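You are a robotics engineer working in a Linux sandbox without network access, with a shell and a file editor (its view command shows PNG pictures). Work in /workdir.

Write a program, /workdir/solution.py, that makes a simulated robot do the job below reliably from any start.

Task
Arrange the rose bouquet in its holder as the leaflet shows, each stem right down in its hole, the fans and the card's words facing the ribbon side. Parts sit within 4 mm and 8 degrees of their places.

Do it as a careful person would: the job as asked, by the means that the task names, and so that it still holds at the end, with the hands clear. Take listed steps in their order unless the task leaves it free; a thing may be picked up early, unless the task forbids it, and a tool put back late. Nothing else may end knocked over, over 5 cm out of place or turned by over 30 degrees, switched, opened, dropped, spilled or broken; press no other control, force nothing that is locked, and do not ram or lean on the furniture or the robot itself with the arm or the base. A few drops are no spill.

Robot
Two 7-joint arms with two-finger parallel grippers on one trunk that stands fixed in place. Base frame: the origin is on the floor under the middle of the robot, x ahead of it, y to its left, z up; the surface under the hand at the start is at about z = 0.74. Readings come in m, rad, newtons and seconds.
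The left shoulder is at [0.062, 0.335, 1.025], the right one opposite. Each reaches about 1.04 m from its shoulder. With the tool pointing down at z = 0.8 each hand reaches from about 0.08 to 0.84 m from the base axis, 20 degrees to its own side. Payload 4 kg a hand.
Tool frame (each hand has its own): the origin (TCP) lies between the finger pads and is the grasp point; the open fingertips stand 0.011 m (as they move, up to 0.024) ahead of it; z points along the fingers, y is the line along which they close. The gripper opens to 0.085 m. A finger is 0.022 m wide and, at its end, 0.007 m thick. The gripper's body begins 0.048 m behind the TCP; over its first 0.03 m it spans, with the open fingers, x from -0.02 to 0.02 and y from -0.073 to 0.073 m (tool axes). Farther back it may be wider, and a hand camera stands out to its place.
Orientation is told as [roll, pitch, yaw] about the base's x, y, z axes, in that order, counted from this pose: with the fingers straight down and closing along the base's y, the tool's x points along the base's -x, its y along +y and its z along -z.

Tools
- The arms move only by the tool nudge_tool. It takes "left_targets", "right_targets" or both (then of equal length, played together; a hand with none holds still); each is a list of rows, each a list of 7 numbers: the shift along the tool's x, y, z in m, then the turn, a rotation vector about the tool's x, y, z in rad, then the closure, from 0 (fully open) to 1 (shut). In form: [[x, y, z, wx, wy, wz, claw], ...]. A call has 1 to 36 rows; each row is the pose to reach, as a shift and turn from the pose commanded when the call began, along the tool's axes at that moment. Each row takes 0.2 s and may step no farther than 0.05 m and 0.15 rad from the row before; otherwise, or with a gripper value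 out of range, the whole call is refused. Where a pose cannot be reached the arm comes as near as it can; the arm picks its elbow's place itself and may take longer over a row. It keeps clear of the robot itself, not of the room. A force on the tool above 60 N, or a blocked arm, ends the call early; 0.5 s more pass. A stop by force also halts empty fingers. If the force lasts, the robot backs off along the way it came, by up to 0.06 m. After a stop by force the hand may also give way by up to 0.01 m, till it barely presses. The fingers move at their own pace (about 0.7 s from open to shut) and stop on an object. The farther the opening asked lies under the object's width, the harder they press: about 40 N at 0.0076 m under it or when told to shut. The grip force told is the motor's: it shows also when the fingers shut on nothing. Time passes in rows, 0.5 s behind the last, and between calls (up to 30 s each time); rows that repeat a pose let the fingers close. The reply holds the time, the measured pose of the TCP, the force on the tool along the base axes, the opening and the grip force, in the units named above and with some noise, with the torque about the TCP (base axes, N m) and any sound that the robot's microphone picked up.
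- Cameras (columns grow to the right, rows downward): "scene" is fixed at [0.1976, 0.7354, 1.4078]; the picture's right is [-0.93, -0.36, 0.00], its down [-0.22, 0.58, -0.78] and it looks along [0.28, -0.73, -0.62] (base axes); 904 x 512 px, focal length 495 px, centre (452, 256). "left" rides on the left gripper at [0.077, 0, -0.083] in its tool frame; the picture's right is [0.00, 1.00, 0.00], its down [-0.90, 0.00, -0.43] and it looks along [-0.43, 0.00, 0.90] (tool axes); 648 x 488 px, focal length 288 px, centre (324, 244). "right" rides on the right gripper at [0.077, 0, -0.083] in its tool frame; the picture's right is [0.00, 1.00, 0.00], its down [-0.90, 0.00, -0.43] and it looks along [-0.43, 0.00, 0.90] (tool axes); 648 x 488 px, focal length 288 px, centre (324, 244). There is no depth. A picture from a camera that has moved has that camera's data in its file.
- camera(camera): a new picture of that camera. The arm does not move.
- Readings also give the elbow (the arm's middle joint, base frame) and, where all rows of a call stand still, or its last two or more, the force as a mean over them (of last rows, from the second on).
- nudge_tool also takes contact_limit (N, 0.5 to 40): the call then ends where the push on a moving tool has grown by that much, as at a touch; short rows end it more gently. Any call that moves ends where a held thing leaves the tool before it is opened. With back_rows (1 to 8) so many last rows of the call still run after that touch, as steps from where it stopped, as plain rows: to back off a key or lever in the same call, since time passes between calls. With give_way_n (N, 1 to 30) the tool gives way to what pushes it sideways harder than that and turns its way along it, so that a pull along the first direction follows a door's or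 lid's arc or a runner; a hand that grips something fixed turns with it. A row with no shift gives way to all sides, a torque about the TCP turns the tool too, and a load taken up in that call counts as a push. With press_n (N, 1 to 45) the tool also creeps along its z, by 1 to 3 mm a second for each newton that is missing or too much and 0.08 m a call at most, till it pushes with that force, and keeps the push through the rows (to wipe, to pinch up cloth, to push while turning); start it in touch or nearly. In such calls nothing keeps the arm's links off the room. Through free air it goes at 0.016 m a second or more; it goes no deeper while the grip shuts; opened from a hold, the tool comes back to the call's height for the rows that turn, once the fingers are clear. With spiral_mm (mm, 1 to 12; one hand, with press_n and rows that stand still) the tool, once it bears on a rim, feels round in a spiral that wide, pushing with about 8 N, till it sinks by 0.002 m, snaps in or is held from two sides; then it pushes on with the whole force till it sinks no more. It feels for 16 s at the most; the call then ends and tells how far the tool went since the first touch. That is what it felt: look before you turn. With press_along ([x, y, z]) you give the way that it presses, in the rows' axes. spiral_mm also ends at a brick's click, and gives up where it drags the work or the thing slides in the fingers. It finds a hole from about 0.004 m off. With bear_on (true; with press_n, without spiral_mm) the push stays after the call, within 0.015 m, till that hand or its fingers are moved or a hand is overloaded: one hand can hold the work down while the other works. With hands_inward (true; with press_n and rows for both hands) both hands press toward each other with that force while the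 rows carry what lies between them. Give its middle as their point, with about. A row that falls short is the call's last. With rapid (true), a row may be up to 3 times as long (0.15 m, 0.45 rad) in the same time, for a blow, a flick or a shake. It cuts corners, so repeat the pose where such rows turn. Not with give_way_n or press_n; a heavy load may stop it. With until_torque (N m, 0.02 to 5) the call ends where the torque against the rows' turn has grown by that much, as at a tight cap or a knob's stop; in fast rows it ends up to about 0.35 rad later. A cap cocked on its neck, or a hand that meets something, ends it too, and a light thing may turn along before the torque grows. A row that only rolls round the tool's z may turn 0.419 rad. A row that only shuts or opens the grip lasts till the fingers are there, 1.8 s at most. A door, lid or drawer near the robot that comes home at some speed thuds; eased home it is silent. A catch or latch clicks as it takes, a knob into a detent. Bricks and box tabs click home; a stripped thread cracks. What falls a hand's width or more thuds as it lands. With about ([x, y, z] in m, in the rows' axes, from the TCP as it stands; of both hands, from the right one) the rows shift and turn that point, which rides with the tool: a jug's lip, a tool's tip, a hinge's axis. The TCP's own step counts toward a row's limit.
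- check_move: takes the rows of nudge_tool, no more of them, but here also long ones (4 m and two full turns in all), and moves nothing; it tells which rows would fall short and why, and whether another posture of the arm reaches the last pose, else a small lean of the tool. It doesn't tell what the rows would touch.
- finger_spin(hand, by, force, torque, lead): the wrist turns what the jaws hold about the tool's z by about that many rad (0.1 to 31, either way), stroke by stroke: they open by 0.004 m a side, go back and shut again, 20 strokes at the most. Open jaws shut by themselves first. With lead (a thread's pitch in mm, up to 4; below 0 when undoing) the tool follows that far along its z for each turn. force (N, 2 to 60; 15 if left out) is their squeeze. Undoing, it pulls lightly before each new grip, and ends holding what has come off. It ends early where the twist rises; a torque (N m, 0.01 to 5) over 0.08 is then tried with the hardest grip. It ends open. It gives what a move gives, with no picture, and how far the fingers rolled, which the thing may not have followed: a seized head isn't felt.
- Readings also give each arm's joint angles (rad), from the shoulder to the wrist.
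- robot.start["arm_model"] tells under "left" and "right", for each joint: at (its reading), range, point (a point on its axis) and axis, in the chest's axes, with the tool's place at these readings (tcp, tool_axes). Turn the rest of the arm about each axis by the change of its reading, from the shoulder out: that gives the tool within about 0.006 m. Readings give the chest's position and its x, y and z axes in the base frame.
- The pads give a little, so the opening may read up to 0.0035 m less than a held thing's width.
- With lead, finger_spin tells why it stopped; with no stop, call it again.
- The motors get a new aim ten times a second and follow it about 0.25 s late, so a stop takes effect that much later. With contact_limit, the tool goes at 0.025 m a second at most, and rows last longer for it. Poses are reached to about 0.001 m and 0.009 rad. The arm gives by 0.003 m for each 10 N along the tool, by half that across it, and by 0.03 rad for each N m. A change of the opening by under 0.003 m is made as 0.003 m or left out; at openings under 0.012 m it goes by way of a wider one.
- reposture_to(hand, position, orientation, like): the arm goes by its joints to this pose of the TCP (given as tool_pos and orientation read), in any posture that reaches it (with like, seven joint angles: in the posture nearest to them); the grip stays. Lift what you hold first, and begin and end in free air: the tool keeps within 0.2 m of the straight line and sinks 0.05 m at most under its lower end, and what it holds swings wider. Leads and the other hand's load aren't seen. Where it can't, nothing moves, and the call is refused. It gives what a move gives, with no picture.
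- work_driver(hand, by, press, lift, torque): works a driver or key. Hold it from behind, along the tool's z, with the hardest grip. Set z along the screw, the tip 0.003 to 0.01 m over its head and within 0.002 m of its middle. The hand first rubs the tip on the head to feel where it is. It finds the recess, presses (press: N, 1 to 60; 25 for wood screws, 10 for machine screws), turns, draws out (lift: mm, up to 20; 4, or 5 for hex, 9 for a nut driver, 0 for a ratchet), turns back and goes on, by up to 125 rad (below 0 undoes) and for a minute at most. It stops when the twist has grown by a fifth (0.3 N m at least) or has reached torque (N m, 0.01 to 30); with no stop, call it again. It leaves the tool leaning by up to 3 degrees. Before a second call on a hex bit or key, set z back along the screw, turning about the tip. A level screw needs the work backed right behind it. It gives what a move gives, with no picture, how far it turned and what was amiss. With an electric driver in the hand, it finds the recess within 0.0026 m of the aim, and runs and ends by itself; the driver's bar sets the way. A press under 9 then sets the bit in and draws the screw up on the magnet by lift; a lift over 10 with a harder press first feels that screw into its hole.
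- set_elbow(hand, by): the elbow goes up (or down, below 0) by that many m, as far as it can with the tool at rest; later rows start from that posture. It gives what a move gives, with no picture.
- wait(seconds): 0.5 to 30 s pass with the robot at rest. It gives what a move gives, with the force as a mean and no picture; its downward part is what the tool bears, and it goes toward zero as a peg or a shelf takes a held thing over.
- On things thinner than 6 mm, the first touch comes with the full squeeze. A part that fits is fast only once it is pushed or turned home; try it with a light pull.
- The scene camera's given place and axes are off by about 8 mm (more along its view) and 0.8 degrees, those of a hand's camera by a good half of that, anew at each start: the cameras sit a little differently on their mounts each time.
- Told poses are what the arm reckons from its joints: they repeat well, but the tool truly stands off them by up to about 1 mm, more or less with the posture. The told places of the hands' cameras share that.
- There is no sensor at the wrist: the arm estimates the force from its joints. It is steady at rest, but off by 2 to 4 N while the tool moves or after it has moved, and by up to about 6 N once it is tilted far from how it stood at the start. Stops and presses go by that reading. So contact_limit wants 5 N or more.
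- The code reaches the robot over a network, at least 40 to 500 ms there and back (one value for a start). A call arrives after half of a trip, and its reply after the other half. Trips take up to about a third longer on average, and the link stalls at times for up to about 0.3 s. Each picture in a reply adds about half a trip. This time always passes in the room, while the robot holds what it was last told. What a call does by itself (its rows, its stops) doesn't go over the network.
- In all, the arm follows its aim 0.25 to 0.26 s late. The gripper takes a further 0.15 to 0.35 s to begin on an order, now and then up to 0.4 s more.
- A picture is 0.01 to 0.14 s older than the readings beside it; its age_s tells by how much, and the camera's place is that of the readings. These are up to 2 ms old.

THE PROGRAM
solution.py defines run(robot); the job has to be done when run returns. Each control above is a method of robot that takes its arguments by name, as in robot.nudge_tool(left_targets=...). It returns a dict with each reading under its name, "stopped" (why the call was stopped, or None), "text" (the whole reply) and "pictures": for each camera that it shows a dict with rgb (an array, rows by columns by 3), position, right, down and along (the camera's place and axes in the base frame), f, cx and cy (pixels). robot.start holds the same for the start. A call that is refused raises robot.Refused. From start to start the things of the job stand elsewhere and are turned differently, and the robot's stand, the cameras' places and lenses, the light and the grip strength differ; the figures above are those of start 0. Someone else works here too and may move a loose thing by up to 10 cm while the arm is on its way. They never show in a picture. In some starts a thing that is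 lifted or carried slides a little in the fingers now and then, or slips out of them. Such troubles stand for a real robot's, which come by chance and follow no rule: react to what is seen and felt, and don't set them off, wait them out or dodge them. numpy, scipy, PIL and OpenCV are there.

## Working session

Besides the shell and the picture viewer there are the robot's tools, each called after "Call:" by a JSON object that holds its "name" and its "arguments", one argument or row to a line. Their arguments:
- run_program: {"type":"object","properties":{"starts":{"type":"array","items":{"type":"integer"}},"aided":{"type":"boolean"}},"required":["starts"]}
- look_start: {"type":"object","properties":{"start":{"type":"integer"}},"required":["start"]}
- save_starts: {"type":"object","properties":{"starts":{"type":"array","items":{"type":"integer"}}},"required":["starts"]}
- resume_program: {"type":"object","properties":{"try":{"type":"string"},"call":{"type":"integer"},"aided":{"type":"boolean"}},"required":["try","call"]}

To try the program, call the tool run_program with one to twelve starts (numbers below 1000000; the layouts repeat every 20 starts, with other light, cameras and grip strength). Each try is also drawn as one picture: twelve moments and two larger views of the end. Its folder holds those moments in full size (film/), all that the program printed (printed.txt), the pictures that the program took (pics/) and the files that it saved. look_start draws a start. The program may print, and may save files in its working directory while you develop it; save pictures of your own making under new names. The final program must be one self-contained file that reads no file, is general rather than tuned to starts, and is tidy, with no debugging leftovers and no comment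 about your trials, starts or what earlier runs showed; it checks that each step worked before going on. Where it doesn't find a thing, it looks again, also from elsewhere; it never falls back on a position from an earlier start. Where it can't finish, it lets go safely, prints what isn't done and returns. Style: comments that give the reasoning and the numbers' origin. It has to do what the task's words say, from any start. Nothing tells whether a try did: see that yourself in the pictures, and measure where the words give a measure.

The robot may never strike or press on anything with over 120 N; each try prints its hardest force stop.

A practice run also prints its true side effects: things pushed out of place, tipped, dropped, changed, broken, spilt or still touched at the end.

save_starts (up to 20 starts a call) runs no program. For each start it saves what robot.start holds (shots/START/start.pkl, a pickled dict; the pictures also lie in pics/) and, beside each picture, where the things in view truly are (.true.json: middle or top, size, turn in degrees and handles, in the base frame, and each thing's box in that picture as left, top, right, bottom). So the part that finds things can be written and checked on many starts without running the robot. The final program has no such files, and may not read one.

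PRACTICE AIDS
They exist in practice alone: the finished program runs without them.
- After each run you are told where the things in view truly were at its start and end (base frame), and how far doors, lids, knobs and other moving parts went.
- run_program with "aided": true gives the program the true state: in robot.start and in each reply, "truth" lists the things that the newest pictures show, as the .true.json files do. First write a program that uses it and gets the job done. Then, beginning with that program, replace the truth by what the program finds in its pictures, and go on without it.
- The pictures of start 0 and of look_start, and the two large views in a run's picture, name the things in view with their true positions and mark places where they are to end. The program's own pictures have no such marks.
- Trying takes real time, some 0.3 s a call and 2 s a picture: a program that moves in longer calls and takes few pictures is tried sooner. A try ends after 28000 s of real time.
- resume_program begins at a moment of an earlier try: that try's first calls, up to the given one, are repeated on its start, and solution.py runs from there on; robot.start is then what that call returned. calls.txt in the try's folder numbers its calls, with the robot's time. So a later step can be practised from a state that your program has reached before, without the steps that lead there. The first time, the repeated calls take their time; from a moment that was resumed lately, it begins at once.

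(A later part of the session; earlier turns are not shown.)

```bash
cd /workdir && cat src/h_plan.py
```

```text
# ----------------------------------------------------------------------------------------------
# Choosing the part, the arm and the grip
# ----------------------------------------------------------------------------------------------

APPROACH = 0.06       # the fingers come and go along their own line over this distance
HOVER = 0.03          # a part begins its way down this far over what stands round its place
EASY = 1.2            # a plan of this cost is taken without a search for a better one
GROPE = 0.004         # so much lower than it is seen, the ground under a lying part may be felt for
ENTERED = 0.015       # a stem that is this deep is in its hole, and not just in the rim
SLACKS = 0, 0.004, 0.009
DETOUR = 2.5          # the cost of laying a flower down and gripping it anew


@dataclass(eq=False)
class Visit:
    """The tool's pose at a thing, with the straight ways to it and away from it."""
    tool: np.ndarray
    way_in: np.ndarray     # from that pose to where the way in begins
    way_out: np.ndarray
    posture: np.ndarray    # where the way in begins
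    opening: float
    cost: float


@dataclass(eq=False)
class Plan:
    arm: Arm
    part: Thing
    grip: Grip             # None if the part is only to be dragged, along the way out
    pick: Visit
    slot: Slot             # None if the part is only to be laid down where it can be gripped better
    cost: float


def cheapest(plans):
    return min(filter(None, plans), key=lambda plan: plan.cost, default=None)


def skin_gaps(skins, tools, solids, enough):
    return np.min([clearance(carry(tools, skin), solids, enough) for skin in skins], 0)


def assess(arm, tools, way_in, way_out, opening, solids):
    """What it costs to visit each of these poses, and the postures to begin with. Poses that are out
    of reach, or that leave too little room, cost infinitely much."""
    costs, postures = np.zeros(len(tools)), np.zeros((len(tools), 7))
    ways = [np.broadcast_to(way, (len(tools), 3)) for way in (way_in, way_out)]
    wrists = carry(tools, -0.31 * Z)
    chosen = np.flatnonzero((tools[:, 2, 2] < -0.15) & (length(wrists - arm.shoulder) < 0.74))
    near = [solid for solid in solids if len(chosen) and solid.distance(tools[chosen, :3, 3]).min() < 0.42]
    # The fingers need 1 mm and would like 6; the hand, farther from what was looked at, 5 and 15.
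    for skins, least, ample in ((finger_skins(opening), 0.001, 0.006), (HAND_SKINS, 0.005, 0.015)):
        gaps = np.full(len(tools), ample)
        for shift in [0 * ways[0]] + [share * way for way in ways for share in (0.15, 0.4, 0.7, 1)]:
            if len(chosen):
                gaps[chosen] = np.minimum(gaps[chosen], skin_gaps(skins, shifted(tools, shift)[chosen], near, ample))
                chosen = chosen[gaps[chosen] > least]
        costs += 1.5 * ((ample - gaps) / (ample - least)) ** 2
    if len(chosen):
        postures[chosen], reached = arm.solve(shifted(tools, ways[0])[chosen])
        chosen = chosen[reached]
    angles = postures.copy()
    for shift in (0 * ways[0], ways[1]):
        if len(chosen):
            ends, reached = arm.converge(shifted(tools, shift)[chosen], angles[chosen], 10)
            room = clearance(arm.link_points(ends), solids, 0.1) - LINK_RADIUS
            sound = reached & (room > 0.01) & (np.abs(ends - angles[chosen]).max(1) < 0.7)
            angles[chosen] = ends
            # A wrist that is nearly straight, or an elbow, makes the joints race in a straight move.
            costs[chosen] += ramp(np.abs(ends[:, 5]), 0.5, 0.15) + 0.3 * ramp(ends[:, 3], 0.7, 0.4)
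            chosen = chosen[sound]
    costs += 0.1 * np.abs(postures[:, 4]) + 0.03 * np.abs(postures[:, 6]) + 0.5 * (postures[:, 5] < 0)
    return np.where(np.isin(np.arange(len(tools)), chosen), costs, np.inf), postures


def best_visits(arm, grips, tools, way_in, way_out, openings, solids, surcharge=0.0):
    """The best visit with each grip, of its row of tool poses. A way of None leads along the fingers."""
    visits = {}
    ways = [-APPROACH * tools[..., :3, 2] if way is None else np.broadcast_to(way, tools.shape[:2] + (3,))
            for way in (way_in, way_out)]
    for opening in sorted(set(openings)):
        rows = np.flatnonzero(np.equal(openings, opening))
        costs, postures = assess(arm, tools[rows].reshape(-1, 4, 4), *(way[rows].reshape(-1, 3) for way in ways), opening, solids)
        costs = costs.reshape(len(rows), -1) + np.broadcast_to(surcharge, tools.shape[:2])[rows]
        for row, cost, posture in zip(rows, costs, postures.reshape(len(rows), -1, 7)):
            best = np.argmin(cost)
            if np.isfinite(cost[best]):
                visits[grips[row]] = Visit(tools[row, best], ways[0][row, best], ways[1][row, best], posture[best], opening, cost[best])
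    return visits


def way_up(part, firm, yielding):
    """The shift that takes the part out from among its neighbours, and a cost for brushing them. From
    under something it is drawn out along its own length."""
    if part.standing or part.kind in STRIPS:
        return 0.07 * Z, 0.0
    shifts = 0.07 * unit([Z + lean * heading(azimuth) for lean in (0, 0.5, 1) for azimuth in np.arange(8) * np.pi / 4])
    shifts = np.vstack([shifts, np.outer([-0.1, 0.1], unit(part.axis * [1, 1, 0])) + 0.015 * Z])
    skin = np.vstack([solid.skin(0.006) for solid in part.solids()])
    points = skin + shifts[:, None, None] * np.linspace(0.15, 1, 12)[:, None, None]
    firm = [solid.grown(0.004) for solid in firm if solid.distance(skin).min() > -0.004 and solid.skin(1)[:, 2].max() > BOARD + 0.03]
    onward = points[:, -1:] + np.outer(np.linspace(0, 0.1, 12), Z)[:, None]
    costs = (100 * (0.003 - clearance(points, yielding, 0.003)).mean(1) + 4 * length(shifts[:, :2])
             - 500 * (clearance(points, firm, 0) + clearance(onward, firm, 0)).mean(1))
    return shifts[np.argmin(costs)], costs.min()


class Planner:
    def __init__(self, cell):
        self.cell, self.scene = cell, cell.scene
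        self.failures = []     # tool poses at which a pick came to nothing
        self.slack = 0.0       # by how much the hand may nudge other parts aside; the other margins shrink with it

    def obstacles(self, part=None):
        """The solids round a part: the firm ones, and those that yield, since they lie loose or have play in their holes."""
        others = [other for other in self.scene.parts() if other is not part and other.kind not in STRIPS]
        return self.scene.solids(part, *others), [solid.grown(-self.slack) for other in others for solid in other.solids()]

    def regret(self, tools):
        """A cost for tool poses that are like one that has failed."""
        return sum(ramp(np.einsum("...ij,ij->...", tools[..., :3, 1:3], failure[:3, 1:3]) / 2, 0.85, 1)
                   * (length(tools[..., :3, 3] - failure[:3, 3]) < 0.015) for failure in self.failures)

    def picks(self, arm, part, grips):
        firm, yielding = self.obstacles(part)
        lift, brush = way_up(part, firm, yielding)
        if not part.standing and part.kind not in STRIPS:
            # The fingers may go down until they feel what the part lies on, which may not be known.
            firm = [solid.at(pose(-GROPE * Z)) if solid.skin(1)[:, 2].max() < BOARD + 0.001 else solid for solid in firm]
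            lowest = min(solid.skin(0.01)[:, 2].min() for solid in part.solids())
            firm.append(Solid.rod(0.03, [*part.middle[:2], TABLE - 0.01], [*part.middle[:2], lowest - GROPE]))
            firm = [solid.grown(-self.slack / 3) if solid.skin(1)[:, 2].max() > BOARD else solid for solid in firm]
        solids = firm + yielding
        tools = part.place @ spun(np.array(part.kind.turns)) @ np.array([grip.place for grip in grips])[:, None]
        openings = [grip.opening - 0.4 * self.slack for grip in grips]
        return best_visits(arm, grips, tools, None, lift, openings, solids, brush + self.regret(tools))

    def seats(self, arm, slot, grips, holds, hover):
        """Visits to a slot, for the part held in these ways."""
        goal, solids = self.scene.goal(slot), sum(self.obstacles(), [])
        turns = np.arange(12) * np.pi / 6 if slot.board else np.array(slot.kind.turns)
        tools = goal @ spun(turns) @ inverse(np.array(holds))[:, None]
        surcharge = 0.0
        if slot.depth:        # a stem that is held low down is let go before it is home
            fingers = carry(tools, lattice([-0.011, 0.011], 0, fingertip(0)))[..., 2].min(-1)
            early = np.maximum(goal[2, 3] + slot.depth + 0.004 - fingers, 0)
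            tools, surcharge = shifted(tools, early[..., None] * Z), np.where(early < slot.depth - ENTERED, 0, np.inf)
        lowest = goal[2, 3] - (0 if slot.depth else slot.kind.size)
        tops = [part.place[2, 3] + part.kind.size - 10 * self.slack for part in self.scene.parts()
                if part.kind in ROSES and part.standing and length(part.middle - goal[:3, 3]) < 0.2]
        rise = max(tops + [TABLE + 0.075, lowest + slot.depth]) + hover - self.slack - lowest
        return best_visits(arm, grips, tools, rise * Z, None, [grip.release for grip in grips], solids, surcharge)

    def prospects(self, arm, slot, grips=None):
        """The same for these grips, or all that may be taken, with some reach to spare: no part sits just as planned."""
        grips = grips or [grip for grip in slot.kind.grips if grip.final or slot.board]
        return self.seats(arm, slot, grips, [inverse(grip.place) for grip in grips], HOVER + 0.01)

    def seat(self, arm, slot):
        """The visit to a slot with the load as it is held, or None."""
        for self.slack in SLACKS:
            visit = self.seats(arm, slot, [arm.grip], [arm.hold], HOVER).get(arm.grip)
            if visit:
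                break
        self.slack = 0.0
        return visit

    def nearer_first(self, point, arms=None):
        return sorted(arms or (self.cell.left, self.cell.right), key=lambda arm: length(arm.shoulder - point))

    def plans(self, parts, slots, arms=None):
        """For each of the parts the best way to take it straight to one of the slots, or None."""
        seats = {}
        for part in parts:
            options = []
            for arm in self.nearer_first(part.middle, arms) if slots else ():
                picks = self.picks(arm, part, [grip for grip in part.kind.grips if grip.final or slots[0].board])
                for slot in [slot for slot in slots if picks and slot.kind is part.kind]:
                    if (arm, slot) not in seats:
                        seats[arm, slot] = self.prospects(arm, slot, list(picks) if len(parts) == 1 else None)
                    # A row is best filled from its middle, so that one side is always free.
                    options += [Plan(arm, part, grip, picks[grip], slot, grip.cost + picks[grip].cost + seat.cost + 5 * abs(slot.mouth[0]))
                                for grip, seat in seats[arm, slot].items() if grip in picks]
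                if options and cheapest(options).cost < EASY:
                    break
            yield cheapest(options)

    def direct(self, parts, slots, arms=None):
        """The best of these plans, or None."""
        best = None
        for plan in self.plans(parts, slots, arms):
            best = cheapest([best, plan])
            if best and best.cost < EASY:
                break
        return best

    def beds(self, arm, kind, grip, hold, near):
        """Visits that put a part down on the open table, each with the pose that it then lies in."""
        table, holder = self.scene.table, self.scene.holder
        spots = carry(table.place, lattice(np.arange(0.11, 0.6, 0.03), np.arange(0.16, 1.4, 0.03), 0))
        things = self.scene.solids(table) + table.solids()[1:] + [Solid.rod(0.17, *carry(holder.place, np.outer([0, 0.1], Z)))]
        rooms = clearance(spots[:, None] + 0.06 * Z, things, 0.15)
        costs = length(spots - near) + 2 * np.abs(length((spots - arm.shoulder)[:, :2]) - 0.5) - 8 * rooms
        solids, skins = self.scene.solids(), [solid.skin(0.02) for solid in kind.solids]
        for _ in range(5):
            spot = spots[np.argmin(costs)]
            costs[length(spots - spot) < 0.08] = np.inf
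            place = pose(spot) @ spun(np.arctan2(*(arm.shoulder - spot)[1::-1]))
            releases, rests = (place @ np.array([getattr(bed, name) for bed in kind.beds]) for name in ("release", "rest"))
            gaps = skin_gaps(skins, rests, things, 0.04)
            surcharge = [bed.cost for bed in kind.beds] + np.where(gaps > 0.01, 2 * ramp(gaps, 0.04, 0.01), np.inf)
            tools = shifted(releases[:, None] @ spun(np.array(kind.turns)) @ inverse(hold), 0.002 * Z)
            visits = best_visits(arm, range(len(tools)), tools, 0.05 * Z, None, [grip.release] * len(tools), solids, surcharge[:, None])
            for number in sorted(visits, key=lambda number: visits[number].cost)[:3]:
                yield visits[number], Thing(kind, rests[number])

    def bed(self, arm, near):
        """The best of these for the load: one from which it can go straight to its slot, or a sheet to a board."""
        best = np.inf, None, None
        for visit, part in self.beds(arm, arm.load.kind, arm.grip, arm.hold, near):
            onward = self.direct([part], (self.scene.parking if part.kind in SHEETS else self.scene.next_slots)(part.kind))
            best = min(best, (visit.cost + (onward.cost if onward else 10), visit, part), key=lambda option: option[0])
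            if best[0] < DETOUR + 1:
                break
        return best[1:]

    def parking(self, part):
        """The holes of the boards in which a part could be stood, to be gripped anew. For a flower they must lead on."""
        holes = self.scene.parking(part.kind) if part.kind.bare else []
        if part.kind in SHEETS:
            return holes
        onward = self.plans([Thing(part.kind, self.scene.goal(hole), standing=True) for hole in holes], self.scene.next_slots(part.kind))
        return [hole for hole, plan in zip(holes, onward) if plan and plan.cost < DETOUR + 1]

    def laying(self, part, arms):
        """The best way to lay a part on the open table, or None."""
        plans = [Plan(arm, part, grip, pick, None, grip.cost + pick.cost + 2 * rank)
                 for rank, arm in enumerate(self.nearer_first(part.middle - 0.1 * Y, arms))
                 for grip, pick in self.picks(arm, part, part.kind.grips).items()]
        best = None
        # A flower that is held from its top can't be laid flat.
        for plan in sorted(plans, key=lambda plan: plan.cost + 2 * (part.kind not in STRIPS and abs(plan.grip.place[2, 2]) > 0.8))[:8]:
            if not best or plan.cost < best.cost - 0.5:
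                visit, _ = next(self.beds(plan.arm, part.kind, plan.grip, inverse(plan.grip.place), part.middle), (None, None))
                if visit and (not best or plan.cost + visit.cost < best.cost):
                    best = replace(plan, cost=plan.cost + visit.cost)
        return best

    def drag_costs(self, part, shifts):
        """What speaks against each of these shifts of a fallen sheet. It should come no nearer to anything
        on its way, and end well on the table, with its stick in the open and fit to be gripped."""
        table, skin = self.scene.table, np.vstack([solid.grown(-0.004).skin(0.012) for solid in part.solids()])
        things = self.scene.solids(part, table) + table.solids()[1:]
        ways = skin + shifts[:, None, None] * np.linspace(0, 1, 12)[:, None, None]
        touches = ramp(clearance(ways[..., None, :], things, 0.006), 0.006, -0.001)
        ends = pose(shifts + np.r_[part.place[:2, 3], TABLE + 0.003], frame(part.axis * [1, 1, 0], np.cross(Z, part.axis)))
        on_board = (clearance(carry(ends, [0.03 * Z]), things) < 0) & (carry(part.place, 0.03 * Z)[2] > BOARD)
        ends[:, 2, 3] += (BOARD - TABLE) * on_board + GROPE
        sticks = carry(ends, [0.04 * Z])
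        tools = ends[:, None] @ np.array([grip.place for grip in part.kind.grips if not grip.final])
        onward = np.full(len(shifts), 7.0)
        for arm in (self.cell.left, self.cell.right):
            for number, visit in best_visits(arm, range(len(tools)), tools, None, 0.07 * Z, [0.02] * len(tools), self.scene.solids(part)).items():
                onward[number] = min(onward[number], visit.cost)
        return (onward + 6 * length(shifts) + 50 * (touches - touches[:, :1]).max(1).mean(1)
                + 5 * ramp(carry(inverse(table.place), ways[:, -1])[..., 0].min(1), 0.06, 0)
                + 2 * ramp(clearance(sticks + 0.12 * Z, things, 0.15), 0.15, 0.07) + 3 * np.abs(length(sticks[:, 0, :2]) - 0.5))

    def dragging(self, part, arms):
        """The best way to drag a fallen sheet with shut fingers, or None. It is pressed where it lies on
        something, and rather on its sheet than on its stick."""
        shifts, solids = np.vstack([ring(size, 16) for size in (0.02, 0.04, 0.08, 0.13, 0.19)]), self.scene.solids(part)
        costs = self.drag_costs(part, shifts)
        spots = carry(part.place, np.outer(np.linspace(0.02, part.kind.size - 0.02, 6), Z))
        axes = (turn(np.outer(ALL_ROUND[::2], Z))[:, None] @ turn(np.outer(both_ways(0, 25, 45), DEG * Y)) @ TOOL_AT_REST).reshape(-1, 3, 3)
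        lowest = axes[:, :, 2] * fingertip(0) - axes[:, :, 0] * 0.011 * np.sign(axes[:, 2:, 0].round(3))      # of the fingers' ends
        tools = pose(spots[:, None] + 0.005 * Z - lowest, axes).reshape(1, -1, 4, 4)
        surcharge = np.repeat(100 * clearance(spots[:, None], solids) + 10 * length(spots - part.middle), len(axes)) + self.regret(tools)
        return cheapest(Plan(arm, part, None, visit, None, costs[number] + visit.cost)
                        for arm in self.nearer_first(part.middle, arms) for number in np.argsort(costs)[:5]
                        for visit in best_visits(arm, [0], tools, 0.05 * Z, shifts[number], [0], solids, surcharge).values())

    def detour(self, part, arms):
        """The best way to move a part to where it can be gripped better, or is out of the way; or None.
        A board's hole is for what stands already, can't be laid down, or has been laid down to no avail.
        It is also the only place where a fallen sheet can be gripped by its faces again."""
        if part.kind in SHEETS:
            plan = self.direct([part], self.parking(part), arms) or (None if part.standing else self.laying(part, arms))
            if not part.standing and (not plan or sum(length(tool[:3, 3] - part.middle) < 0.15 for tool in self.failures) > 1):
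                plan = self.dragging(part, arms) or plan
        else:
            plan = self.laying(part, arms)
            if part.laid or part.standing or not plan:
                plan = plan and replace(plan, cost=plan.cost + DETOUR * part.laid + part.standing)
                plan = cheapest([plan, self.direct([part], self.parking(part), arms)])
        return plan and replace(plan, cost=plan.cost + DETOUR * (1 + part.laid))

    def choose(self, parts, slots, arms=None):
        """The next move toward filling one of the slots with one of the parts, or None."""
        def gap(other):
            return clearance(np.vstack([solid.skin(0.02) for part in parts for solid in part.solids()])[None], other.solids(), 1)[0]

        plan = None
        for self.slack in SLACKS if parts else ():
            plan = self.direct(sorted(parts, key=lambda part: not part.standing), slots, arms)
            if not plan and not any(self.prospects(arm, slot) for arm in self.nearer_first(parts[0].middle) for slot in slots):
                continue       # the slots are hemmed in, and no detour of a part would change that
            if not plan or plan.cost > DETOUR + 1:
                plan = cheapest([plan] + [self.detour(part, arms) for part in parts])
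            if not plan:
                # None of them can be gripped, so what is nearest to them is taken away.
                others = [other for other in self.scene.loose if other not in parts and other.laid < 2 and gap(other) < 0.08]
                plan = next(filter(None, (self.detour(other, arms) for other in sorted(others, key=gap))), None)
            if plan:
                break
        self.slack = 0.0
        return plan

    def station(self, arm, watcher, raised):
        """Where to show the load to the other hand's camera, with nothing between them: four tool poses
        a quarter turn apart, the posture for the first of them, and the watcher's posture."""
        kind, side, solids = arm.load.kind, np.sign(arm.shoulder[1]), self.scene.solids()
        load = np.vstack([solid.skin(0.02) for solid in arm.load.solids(arm.hold)])
        swept = [Solid.rod(length(load[:, :2]).max() + 0.02, 0, load[:, 2].max()), Solid.rod(0.09, -0.08, 0.02), Solid.rod(0.125, -0.17, -0.08)]
        swept_skin = np.vstack([solid.skin(0.03) for solid in swept])
        # A part that slips out should neither roll over the table's edge nor fall into the bouquet.
        edge = self.scene.table.place[0, 3]
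        ahead = max(edge + 0.13, 0.38) + np.arange(0, 0.22, 0.03)
        raised += 0.06 * (kind is FAN)      # its pale stick must not be seen against the table
        heights = TABLE + 0.13 + raised + load[:, 2].max() + np.arange(0, 0.16, 0.025)
        spots = pose(lattice(ahead, side * np.arange(0.1, 0.45, 0.05), heights), TOOL_AT_REST)
        spots = spots[clearance(carry(spots, swept_skin), solids, 0.03) > 0.02]
        gaps = spots[:, 0, 3] - edge, length((spots[:, :3, 3] - self.scene.holder.middle)[:, :2])
        costs = 3 * spots[:, 2, 3] + 2 * np.maximum(0.3 - np.array(gaps), 0).sum(0) + length(spots[:, :2, 3] - [0.5, 0.25 * side]) / 2
        for spot in spots[np.argsort(costs)[::7][:40]]:
            tip, target = (carry(spot, carry(arm.hold, along * Z)[2] * Z) for along in (0, min(kind.bare / 2, 0.04)))
            azimuth = np.arctan2(*(watcher.shoulder + 0.2 * X - target)[1::-1])
            blocked = solids + [solid.at(spot) for solid in swept + HAND_SOLIDS[-1:]]
            lookout = self.cell.viewpoint(watcher, target, azimuth, 2 * DEG, 0.25, blocked)
            if lookout is None:
                continue
            # Seen end on, a slanting stem would hide behind its head: it is shown at 45 degrees to the sight line.
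            eye = carry(watcher.forward(lookout)[0][0], CAMERA_PLACE)
            sight = unit((eye - target) * [1, 1, 0])
            wide = length(arm.hold[:2, 3]) + 0.03
            stems = tip + lattice(np.linspace(-wide, wide, 7), 0, [-0.015, 0.01, 0.04]) @ frame(Z, np.cross(Z, sight)).T
            if any(solid.grown(0.005).hides(eye, stems).any() for solid in solids):
                continue
            places = shifted(spot, np.outer([-0.024, -0.008, 0.008, 0.024], np.cross(Z, sight)))
            postures = arm.converge(places, self.cell.resting_posture(arm), 30)[0]
            postures[:, 6] = np.sign(arm.angles[6] or 1) * np.array([3, 1, -1, -3]) * np.pi / 4
            facing = arm.forward(postures[0])[0][0, :3, 0]
            offset = np.arctan2(np.cross(sight, facing)[2], sight @ facing) % (np.pi / 2) - np.pi / 4
            postures[:, 6] += np.clip(offset, -0.4, 0.4) * -np.sign(arm.forward(postures[0])[2][0, 6, 2])
            tools = arm.forward(postures)[0]
            if (length(tools[:, :3, 3] - places[:, :3, 3]) < 0.002).all():
                return tools, postures[0], lookout
        raise Setback(f"no place to look at the {kind.name} in the hand")
```

```bash
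cd /workdir && cat src/i_hands.py src/g_cell.py
```

```text
# ----------------------------------------------------------------------------------------------
# Handling one part
# ----------------------------------------------------------------------------------------------

HOME = 0.005           # a part that is stopped this near the bottom has reached it
GIVE = 0.012           # the arm and the pads give by so much before a touch is felt
CREEP = 0.0012         # per row: a stop comes 0.25 s late, and each further mm pushes with 3 N more


class Hands:
    def __init__(self, cell, planner):
        self.cell, self.scene, self.planner = cell, cell.scene, planner

    def check_load(self, arm):
        if not arm.holds_something():
            raise Surprise(f"the {arm.load.kind.name} is no longer in the {arm.side} hand")

    def feel(self, arm, goal, last=0.012):
        """Goes straight to a pose, slowly over the last stretch, and stops at a touch. Returns how far short it ends."""
        way = arm.tool[:3, 3] - goal[:3, 3]
        stopped = length(way) > last + 0.002 and arm.glide(shifted(goal, last * unit(way)), 0.004, contact_limit=TOUCH)
        stopped = stopped or arm.glide(goal, 1.5 * CREEP, contact_limit=TOUCH)
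        return length(arm.tool[:3, 3] - goal[:3, 3]) if stopped else 0.0

    def approach(self, plan):
        """Brings the fingers to where their way in begins, and makes sure that the part is still there."""
        arm, part, visit = plan.arm, plan.part, plan.pick
        arm.set_opening(visit.opening)
        self.cell.begin(arm, visit)
        arm.glide(shifted(visit.tool, visit.way_in))
        present = self.scene.still_there(part, self.cell.snap(arm))
        part.score = 0         # whatever happens from here on may shift it
        if not present:
            raise Setback(f"the {part.kind.name} is no longer where it was seen")

    def pick(self, plan):
        arm, part, grip, visit = plan.arm, plan.part, plan.grip, plan.pick
        self.approach(plan)
        self.planner.failures.append(visit.tool)       # until the part is up
        short, fault = self.feel(arm, visit.tool), "the fingers met something on their way to"
        if short < GROPE + 0.001:
            arm.glide(shifted(arm.tool, unit(visit.way_in) * 0.001 * (short > 0)))
            arm.set_opening(0)
            # Foam gives by half, and so do the leaves of a sprig.
            held = arm.holds_something() and 0.35 * grip.width < arm.width < grip.width + 0.004
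            fault = None if held else f"the fingers shut to {arm.width * 1000:.0f} mm on"
        if fault:
            arm.set_opening(visit.opening)
            arm.glide(shifted(arm.tool, visit.way_in), 0.01)
            raise Setback(f"{fault} the {part.kind.name}")
        self.scene.loose.remove(part)
        arm.load, arm.grip, arm.hold = part, grip, inverse(grip.place)
        arm.glide(shifted(arm.tool, visit.way_out), 0.005)
        self.check_load(arm)
        self.planner.failures.pop()

    def drag(self, plan):
        """The pads hold on the sheet better than it does on the table. Where it ends is left to the next look."""
        arm, visit = plan.arm, plan.pick
        self.approach(plan)
        self.planner.failures = [visit.tool]
        self.feel(arm, shifted(visit.tool, -0.02 * Z), 0.025)
        arm.glide(shifted(arm.tool, visit.way_out), 0.006, press_n=TOUCH, press_along=(-arm.tool[2, :3]).tolist())
        arm.glide(shifted(arm.tool, visit.way_in), 0.01)
        plan.part.place = shifted(plan.part.place, visit.way_out)

    def gauge_strip(self, arm):
        view = self.cell.snap(arm)
        view.told = inverse(arm.tool) @ view.told
        found = find_held_strip(view, arm.load.kind, inverse(arm.grip.place))
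        if not found.certain:
            raise Setback(f"the holes of the {arm.load.kind.name} are not to be seen in the hand")
        arm.hold = found.place

    def gauge_stem(self, arm, raised):
        """Measures how the stem sits in the fingers.

        The other hand's camera stands still while the wrist spins in quarter turns, so its own error
        cancels. The hand steps aside each time: the stem is what differs between the pictures.
        """
        kind, watcher = arm.load.kind, self.cell.other(arm)
        tools, posture, lookout = self.planner.station(arm, watcher, raised)
        self.cell.travel(arm, posture)
        self.cell.travel(watcher, lookout, make_way=False)
        views = []
        for tool in tools:
            arm.glide(tool)
            self.check_load(arm)
            view = self.cell.snap(watcher)
            view.told = inverse(arm.tool) @ view.told
            views.append(view)
        contrast = 0.27 if kind is FAN else 0.45      # a fan's stick is of pale wood
        found = Survey(views, change_evidence(views, contrast)).find_held(kind, arm.grip)
        if not found.certain:
            raise Setback(f"the stem of the {kind.name} is not to be seen in the hand")
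        arm.hold = found.place

    def let_go(self, arm, visit):
        part, arm.load = arm.load, None
        arm.set_opening(visit.opening)
        arm.glide(shifted(arm.tool, visit.way_out), 0.006)
        return part

    def sink(self, arm, slot, down, early):
        """Lowers the load from just over its slot until the bottom is felt, or to so far short of it.
        Returns False if it has met the rim instead."""
        def held_up(goal, above, stride, limit):
            return arm.glide(shifted(down, goal * Z), stride, contact_limit=limit) and (arm.tool - down)[2, 3] > above

        # Foam is soft: a stem that has missed its hole may sink 23 mm into it before a touch is felt.
        inside = max(early, slot.depth - (0.024 if slot.foam else ENTERED)) if slot.depth else HOME
        if held_up(inside, inside, CREEP, TOUCH):
            return False
        if not early and held_up(-GIVE, HOME, 1.5 * CREEP, TOUCH + 1):      # it rubs in its hole
            held_up(-GIVE, HOME, CREEP, 2 * TOUCH)
        return True

    def seat(self, arm, slot, visit):
        """Sets the load into its slot. Where it meets the rim, it is lifted and tried a little aside:
        sliding it over the foam would turn it in the fingers."""
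        base = self.scene.base(slot)
        self.cell.begin(arm, visit)
        self.check_load(arm)
        if self.scene.moved(Survey([self.cell.snap(arm)]), base) is not None:
            raise Setback(f"the {base.kind.name} is no longer where it was seen")
        planned = visit.tool @ arm.hold
        place = pose(self.scene.goal(slot)[:3, 3], planned[:3, :3])
        early = round((planned - place)[2, 3], 3)
        over = ((slot.depth or STRIP_DEPTHS[slot.kind]) + 0.007) * Z
        for number, aside in enumerate([0 * Z] + (ring(0.003, 6) if slot.depth else ring(0.002, 4))):
            if not slot.depth:
                self.gauge_strip(arm)
            down = place @ pose(aside) @ inverse(arm.hold)
            if not number and self.feel(arm, shifted(down, over), 0) > 0.005:
                break
            arm.glide(shifted(down, over))
            entered = self.sink(arm, slot, down, early)
            self.check_load(arm)
            if entered:
                arm.glide(shifted(arm.tool, 0.001 * Z))
                return replace(self.let_go(arm, visit), place=place, standing=True, score=1.0)
            arm.glide(shifted(arm.tool, (over - (arm.tool - down)[:3, 3]) * Z), 0.004)
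        arm.glide(shifted(visit.tool, visit.way_in), 0.005)
        raise Setback(f"the {slot.name} did not go down")

    def lay_down(self, arm, near):
        visit, lying = self.planner.bed(arm, near)
        if not visit:
            raise Setback(f"no place to lay the {arm.load.kind.name} down")
        self.cell.begin(arm, visit)
        self.check_load(arm)
        self.feel(arm, shifted(visit.tool, -0.002 * Z), 0.02)
        return replace(lying, laid=self.let_go(arm, visit).laid)


# ----------------------------------------------------------------------------------------------
# Moving about and looking
# ----------------------------------------------------------------------------------------------

# A target is put 11 degrees beside the tool's z: in the middle of what the fingers leave free.
SIGHT = np.array([-np.sin(11 * DEG), 0, np.cos(11 * DEG)])


class Cell:
    """Both arms, and how they get about among the things on the table."""

    def __init__(self, robot):
        self.robot, self.scene = robot, Scene()
        readings = dict(robot.start)
        self.left, self.right = Arm(robot, "left", readings), Arm(robot, "right", readings)

    def other(self, arm):
        return self.right if arm is self.left else self.left

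    def resting_posture(self, arm):
        """Drawn back and swung to the arm's own side, high over the table."""
        swing = np.sign(arm.shoulder[1] * arm.joint_axes[0, 2]) * 0.35
        return np.r_[swing, HIGH_POSTURE, np.clip(arm.angles[6], -2, 2)]

    def unfold(self):
        """Brings both arms from whatever posture they start in to the elbow-up one."""
        for arm in (self.right, self.left):
            arm.glide(shifted(arm.tool, Z * max(0, 1.12 - arm.tool[2, 3])))
            arm.reposture(self.resting_posture(arm))

    def reach(self, arm, goal, make_way=True):
        """Takes the arm to a posture, if there is a way; the other arm makes way if it has to."""
        other = self.other(arm)
        way = None
        if arm.room(goal[None], other.solids())[0] > 0.03 or not make_way:
            way = arm.route(goal, self.scene.solids() + other.solids())
        if way is None and make_way and self.rest(other):
            way = arm.route(goal, self.scene.solids() + other.solids())
        if way is not None:
            arm.follow(way, self.scene.solids())
        return way is not None

    def travel(self, arm, goal, make_way=True):
        if not self.reach(arm, goal, make_way):
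            arm.glide(shifted(arm.tool, Z * np.clip(1.1 - arm.tool[2, 3], 0, 0.04)), 0.005, contact_limit=TOUCH)
            raise Setback(f"no clear way for the {arm.side} arm")

    def rest(self, arm):
        posture = self.resting_posture(arm)
        return np.abs(posture - arm.angles).max() < 0.3 or self.reach(arm, posture, make_way=False)

    def begin(self, arm, visit):
        """Takes the arm to where a visit begins. Visits are planned with the other arm out of the way."""
        self.rest(self.other(arm))
        self.travel(arm, visit.posture)

    def snap(self, arm):
        picture = self.robot.camera(camera=arm.side)["pictures"][arm.side]
        own = [solid.at(arm.tool) for solid in finger_solids(arm.width) + HAND_SOLIDS[:1]]
        own += arm.load.solids(arm.tool @ arm.hold) if arm.load else []
        return View(picture, arm, own + self.other(arm).solids())

    def viewpoint(self, arm, target, azimuth, slope, distance, solids):
        """A posture that looks at the target from about this side, slope and distance, or None.

        The picture is best upright, with the fingers beyond the target; where the arm can't do
        that, it is rolled, and then the viewpoint is shifted.
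        """
        shifts = itertools.product((0, 0.2, -0.2, 0.4), (1, 0.85, 1.2, 1.4), (0, 0.3, -0.3), np.arange(-3, 5) * np.pi / 4)
        costs, tools = [], []
        for steeper, farther, aside, roll in shifts:
            outward = heading(azimuth + aside, min(slope + steeper, 1.55))
            axes = frame(-outward, -Z) @ turn(roll * Z) @ frame(SIGHT, X).T
            tools.append(pose(target + outward * distance * farther - axes @ CAMERA_PLACE, axes))
            costs.append(4 * abs(steeper) + 3 * abs(farther - 1) + 2 * abs(aside) + 0.35 * abs(roll))
        for batch in np.array_split(np.argsort(costs), 12):
            postures, reached = arm.solve(np.array(tools)[batch])
            if reached.any():
                postures, cost = postures[reached], np.array(costs)[batch][reached]
                cost += 0.15 * np.abs(postures - arm.angles).max(1) + 100 * (arm.room(postures, solids) < 0.025)
                if cost.min() < 100:
                    return postures[np.argmin(cost)]
        return None

    def round_about(self, arm, target, slope, distance, count):
        """Sights from all sides of the target, turned so that the least is in their way."""
        solids = [solid for solid in self.scene.solids() if solid.distance(target) > 0.01]
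        facing = np.arctan2(*(arm.shoulder - target)[1::-1])
        rings = [facing + (share + np.arange(count)) * 2 * np.pi / count for share in (0, 0.5, 0.25, 0.75)]
        azimuths = min(rings, key=lambda ring: sum(any(solid.hides(target + distance * heading(azimuth, slope), target)
                                                       for solid in solids) for azimuth in ring))
        return [(target, azimuth, slope, distance) for azimuth in azimuths]

    def look(self, arm, sights):
        """Pictures from these (target, azimuth, slope, distance), in the order that winds the wrist least.
        If the arm can't get two of them, the other one helps."""
        views = []
        for looker in (arm, self.other(arm)):
            postures = [self.viewpoint(looker, *sight, self.scene.solids()) for sight in sights]
            postures = sorted((p for p in postures if p is not None), key=lambda p: p[6])
            if postures and abs(postures[-1][6] - looker.angles[6]) < abs(postures[0][6] - looker.angles[6]):
                postures.reverse()
            views += [self.snap(looker) for posture in postures if self.reach(looker, posture)]
            if len(views) > 1:
                return views
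        raise Setback("neither camera can get a look")


def overview(middle, phase=0.0):
    """Sights that cover half the table. The slanting ones tell heights; the steep ones see between
    the things, and they aim apart, without which the camera's mount could not be told from them."""
    ring = [(middle, phase + n * np.pi / 3, 57 * DEG, 0.42) for n in range(6)]
    offsets = [[0.08, 0.13, 0], [-0.08, -0.13, 0], [0.1, -0.1, 0], [-0.1, 0.1, 0]]
    return ring + [(middle + offset, phase + azimuth * DEG, 80 * DEG, 0.38) for offset, azimuth in zip(offsets, (90, 270, 180, 0))]
```

```bash
cd /workdir && cat src/f_scene.py
```

```text
# ----------------------------------------------------------------------------------------------
# What is known to be where
# ----------------------------------------------------------------------------------------------

SHOULDERS = Solid.box((-0.3, 0.14), (-0.42, 0.42), (0.5, 1.1))
# Until the table has been seen, all of it is taken as occupied up to the height of the fans, and
# its far side up to that of the leaflet; beyond that come the walls.
UNSEEN = [Solid.box((0.15, 1.5), (-1.5, 1.5), (0.5, TABLE)), Solid.box((0.2, 1.1), (-0.7, 0.7), (TABLE, 0.97)),
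          Solid.box((0.7, 1.1), (-0.7, 0.7), (TABLE, 1.02)), Solid.box((1.02, 1.5), (-1.5, 1.5), (0.5, 2.5)),
          Solid.box((-0.5, 1.5), (-1.5, -0.63), (0.5, 2.5))]


class Scene:
    def __init__(self):
        self.table = self.leaflet = self.holder = None
        self.boards = []
        self.slots = arrangement()
        self.loose = []        # the parts that are neither in their slots nor in a hand

    def parts(self):
        return self.loose + [slot.part for slot in self.slots if slot.part]

    def open_slots(self):
        return [slot for slot in self.slots if not slot.part]

    def next_slots(self, kind=None):
        """The open slots of the earliest step, or of the earliest that needs this kind of part."""
        slots = [slot for slot in self.open_slots() if kind in (None, slot.kind)]
        return [slot for slot in slots if slot.step == slots[0].step]

    def open_holes(self):
        return [slot for slot in self.open_slots() if slot.depth and (not slot.foam or slot.foam.part)]

    def solids(self, *without):
        if not self.holder:
            return [SHOULDERS] + UNSEEN
        things = [self.table, self.leaflet, self.holder] + self.boards + self.parts()
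        return [SHOULDERS] + [solid for thing in things if thing not in without for solid in thing.solids()]

    def base(self, slot):
        return slot.board or self.holder

    def missing(self):
        """How many parts of each kind are neither in their slots nor surely known to lie somewhere."""
        return (collections.Counter(slot.kind for slot in self.open_slots())
                - collections.Counter(part.kind for part in self.loose if part.certain))

    def goal(self, slot):
        """The pose of the slot's part when it is right down."""
        return self.base(slot).place @ pose(slot.mouth - slot.depth * Z)

    def heads(self, without=None):
        return [part.middle for part in self.loose if part.kind in ROSES and part.certain and part is not without]

    def find_furniture(self, views):
        """Finds the table, the leaflet, the holder and the boards, or follows them if they are known."""
        survey = Survey(views)
        table = self.table or survey.find_table()
        survey.confine(table)
        leaflet = survey.find_leaflet()
        if self.holder:
            self.leaflet = leaflet if leaflet.score > 0.3 else self.leaflet
            survey.explain_leaflet(self.leaflet)
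            for base in [self.holder] + self.boards:
                self.follow(survey, base)
            return
        survey.explain_leaflet(leaflet)
        found = table, leaflet, survey.find_holder(), survey.find_board(RACK, -1), survey.find_board(TRAY, 1)
        for kind, thing in zip((TABLE_TOP, LEAFLET, HOLDER, RACK, TRAY), found):
            if not thing or thing.score < 0.2:
                raise Setback(f"the {kind.name} is not to be seen")
        self.table, self.leaflet, self.holder, *self.boards = found

    def survey(self, views):
        survey = Survey(views, firm=self.solids(*[part for part in self.parts() if part.kind not in STRIPS]))
        survey.confine(self.table)
        survey.explain_leaflet(self.leaflet)
        return survey

    # ---- the holder and the boards

    def put(self, base, place):
        """Takes note that the holder or a board is here, with all that stands in it."""
        floor = base.solids()[-1]
        for part in self.parts() if base is self.holder else self.loose:
            if part.standing and floor.distance(np.r_[part.place[:2, 3], TABLE]) < 0.015:
                part.place = place @ inverse(base.place) @ part.place
        base.place = place

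    def looks(self, base):
        """The holder is taken as one thing with the strips in it, and with the roses, which hide much of it."""
        filled = [slot for slot in self.slots if slot.part and base is self.holder]
        edges = lattice(np.linspace(-0.1, 0.1, 9), [-0.019, 0.019], 0)
        marks = [Mark("green", 0.5, slot.mouth + edges) for slot in filled if slot.kind in STRIPS]
        for kind in ROSES:
            heads = [carry(inverse(base.place) @ slot.part.place, kind.marks[0].points[::3]) for slot in filled if slot.kind is kind]
            marks += [Mark(kind.marks[0].colour, 0.3 * len(heads), np.vstack(heads))] if heads else []
        return replace(base.kind, marks=base.kind.marks + marks)

    def moved(self, survey, base):
        """The pose in which the holder or a board fits the pictures much better than in its known one, or None."""
        if not any(view.sees(base.middle, []) for view in survey.views):
            return None
        looks, place = self.looks(base), base.place
        steps, yaw = np.arange(-0.12, 0.125, 0.012), np.arctan2(place[1, 0], place[0, 0])
        here = survey.refine(looks, place, [0.002, 0.002, 0], [0, 0, 0.01])
        if here.score > 0.25 and length(here.middle - base.middle) < 0.005:
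            return None
        found = survey.find_level(looks, place[:3, 3] + lattice(steps, steps, 0), yaw + np.arange(-42, 43, 6) * DEG, 4)
        corners = lattice([-0.1, 0.1], [-0.07, 0.07], 0)
        better = found.score > max(0.25 if base is self.holder else 0.4, survey.agreement(looks.marks, place) + 0.15)
        return found.place if better and length(carry(found.place, corners) - carry(place, corners)).max() > 0.005 else None

    def follow(self, survey, base):
        """Takes note if the holder or a board has moved, and returns whether it has."""
        place = self.moved(survey, base)
        if place is not None:
            self.put(base, place)
        return place is not None

    def board_holes(self, kind=None):
        """The holes of the boards, as slots for a part of this kind. Only a fan's stick is thin enough for the stands."""
        return [Slot(0, f"part in the {board.kind.name}", kind, mouth, mouth[2] - (BOARD - TABLE), board=board)
                for board in self.boards for mouth in board.kind.mouths if board.kind is RACK or kind in (None, FAN)]

    def parking(self, kind):
        """Those of them that have nothing near them."""
        others, above = [solid for other in self.loose for solid in other.solids()], np.outer([0.03, 0.06, 0.1], Z)
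        return [hole for hole in self.board_holes(kind) if clearance(carry(self.goal(hole), above)[None], others)[0] > 0.03]

    def measure_holes(self, survey):
        """Sets the holder by its sockets or other holes, and each open hole by its dark dot. Returns the slots that were seen."""
        self.put(self.holder, survey.refine(self.looks(self.holder), self.holder.place, [0.002, 0.002, 0], [0, 0, 0.01]).place)
        dots, found = [dark_dots(view) for view in survey.views], {}
        for slot in self.open_holes():
            mouth = carry(self.holder.place, slot.mouth)
            spots = [view.on_level(pixels, mouth[2]) for view, pixels in zip(survey.views, dots) if len(pixels)]
            spots = np.reshape([some[np.argmin(length(some - mouth))] for some in spots], (-1, 3))
            spots = spots[length(spots - mouth) < 0.006]
            if len(spots):
                agreeing = length(spots - np.median(spots, 0)) < 0.0015
                if agreeing.any():
                    found[slot] = spots[agreeing].mean(0)
        sockets = [spot for slot, spot in found.items() if slot.kind is FAN]
        if len(sockets) == 2:
            axes = frame(Z, sockets[1] - sockets[0])
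            self.put(self.holder, pose(np.mean(sockets, 0) - axes @ SOCKETS.mean(0), axes))
        elif found:
            shifts = [spot - carry(self.holder.place, slot.mouth) for slot, spot in found.items()]
            self.put(self.holder, shifted(self.holder.place, np.median(shifts, 0)))
        for slot, spot in found.items():
            slot.mouth = carry(inverse(self.holder.place), spot)
        return list(found)

    def fills(self, part, slot):
        """Whether the part is in this slot, by the task's measures. A flower may lean by the play in its hole."""
        off = inverse(self.goal(slot)) @ part.place
        facing = (off @ spun(np.array(part.kind.turns)))[:, 0, 0].max()
        return (part.kind is slot.kind and (part.standing or not slot.depth) and length(off[:3, 3]) < 0.004
                and off[2, 2] > np.cos(12 * DEG) and (facing > np.cos(8 * DEG) or part.kind not in SHEETS + STRIPS))

    def check_slot(self, survey, slot, seen):
        """Whether the slot's part is to be seen in its place, or None if it is hidden."""
        part = slot.part
        if part.kind in STRIPS:
            holes = [other for other in self.slots if other.foam is slot]
            return any(hole.part for hole in holes) or sum(hole in seen for hole in holes) >= 2
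        own = survey.of(part, self.solids(part))
        facing = [abs(unit(view.eye - part.middle) @ part.place[:3, 1]) for view in own.views]
        if not own.views or part.kind in SHEETS and max(facing) < 0.3:
            return None
        fit = own.refit(part)
        if fit.score < 0.1 or part.kind is CARD and own.words_in_front(fit.place) < -0.01:
            return False
        part.place = fit.place
        return True

    # ---- the loose parts

    def still_there(self, part, view):
        """Whether a picture from close by shows anything but bare wood where the part is thought to be.
        Its colour can't be asked for: the hand's shadow may turn it black."""
        return Survey([view]).rate(part.kind.marks[:1], 1, part.place[None])[0] > -0.45

    def take_stock(self, survey, wanted, kinds=None):
        """Fits the wanted ones of the loose parts anew, and seeks those that are missing or in doubt: all,
        or those of these kinds. Each part that is settled is taken out of the evidence for the next."""
        holes = survey.holes() if any(slot.kind in STRIPS for slot in self.open_slots()) else None
        survey.explain(self.holder.solids()[:-1 if self.slots[2].part else None], HOLDER.colours)
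        for part in self.parts():
            if part.certain and part not in wanted:
                survey.explain(part.solids(), part.kind.colours, 1)
        for part in sorted(wanted, key=lambda part: (not part.standing, part.kind in ROSES, -part.score)):
            own = survey.of(part, self.solids(part))
            if len(own.views) > 1 and part.kind in STRIPS:
                part.score = 0
            elif len(own.views) > 1:
                fit = own.refit(part, self.heads(part))
                if fit.certain:
                    part.place, part.score = fit.place, fit.score
                elif fit.score < 0.1 or not part.standing:      # one in a hole may just show poorly
                    part.score = fit.score
            if part.certain:
                survey.explain(part.solids(), part.kind.colours, 0)
        missing = collections.Counter(kind for kind in self.missing().elements() if not kinds or kind in kinds)
        if missing:
            self.seek(survey, missing, holes)
        for part in self.loose:
            if part.kind is CARD and survey.words_in_front(part.place) < 0:
                part.place = part.place @ spun(np.pi)
        for slot in self.open_slots():
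            slot.part = next((part for part in self.loose if part.certain and self.fills(part, slot)), None)
            self.loose = [part for part in self.loose if part is not slot.part]

    def seek(self, survey, missing, foam_holes):
        """The large things come first, since they could pass for the small ones and not the other way round."""
        holes = np.array([self.goal(slot)[:3, 3] for slot in self.board_holes() + self.open_holes()])

        def take(part, faint=False):
            """Lists a find in place of the nearest doubted part of its kind. A faint one is listed as in doubt."""
            own = part and survey.of(part, [])
            if not part or len(own.views) < 2:
                return False
            part.score = own.verdict(part.kind, part.kind.marks, part.place)
            old = min((old for old in self.loose if old.kind is part.kind and not old.certain),
                      key=lambda old: length(old.middle - part.middle), default=None)
            if part.certain or faint and not old and part.score > part.kind.sure / 2:
                part.laid = old.laid if old else 0
                self.loose = [other for other in self.loose if other is not old] + [part]
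                missing[part.kind] -= 1
                survey.explain(part.solids(), part.kind.colours, 2 if part.standing or part.kind in SHEETS else 0)
                survey.firm += part.solids() if part.kind in STRIPS else []
            return part.certain

        for kind in STRIPS[::-1]:
            if missing[kind] > 0:
                known = [solid for part in self.parts() if part.kind in STRIPS and part.certain for solid in part.solids()]
                take(survey.find_upright_strip(kind, foam_holes[clearance(foam_holes[:, None], known) > 0.006]))
        for kind in STRIPS[::-1]:
            if missing[kind] > 0:
                take(survey.find_toppled_strip(kind, [part.place for part in self.loose if part.kind is kind]))
        for kind in [FAN] * missing[FAN] + [CARD] * missing[CARD]:
            upright = survey.find_fan() if kind is FAN else survey.find_card(holes)
            # One that lies is sought only when the roses are known, some of which could pass for it.
            plain = upright and upright.score > 0.75 or any(missing[other] > 0 for other in ROSES)
            take(upright if plain else survey.best_of([upright] + [survey.find_fallen(kind, roll) for roll in (0, np.pi / 2)]))
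        draft = survey.draft()
        heads = [head for kind in ROSES if missing[kind] > 0 for head in draft.find_heads(kind, missing[kind], holes)]
        middles = np.reshape(self.heads() + [head.middle for head in heads], (-1, 3))
        for rose in heads:
            if rose.standing:
                take(rose)
        for rose in survey.find_stems([head for head in heads if not head.standing], middles):
            take(rose, faint=True)
        for _ in range(missing[EUCALYPTUS]):
            take(survey.find_sprig(holes, middles))
```

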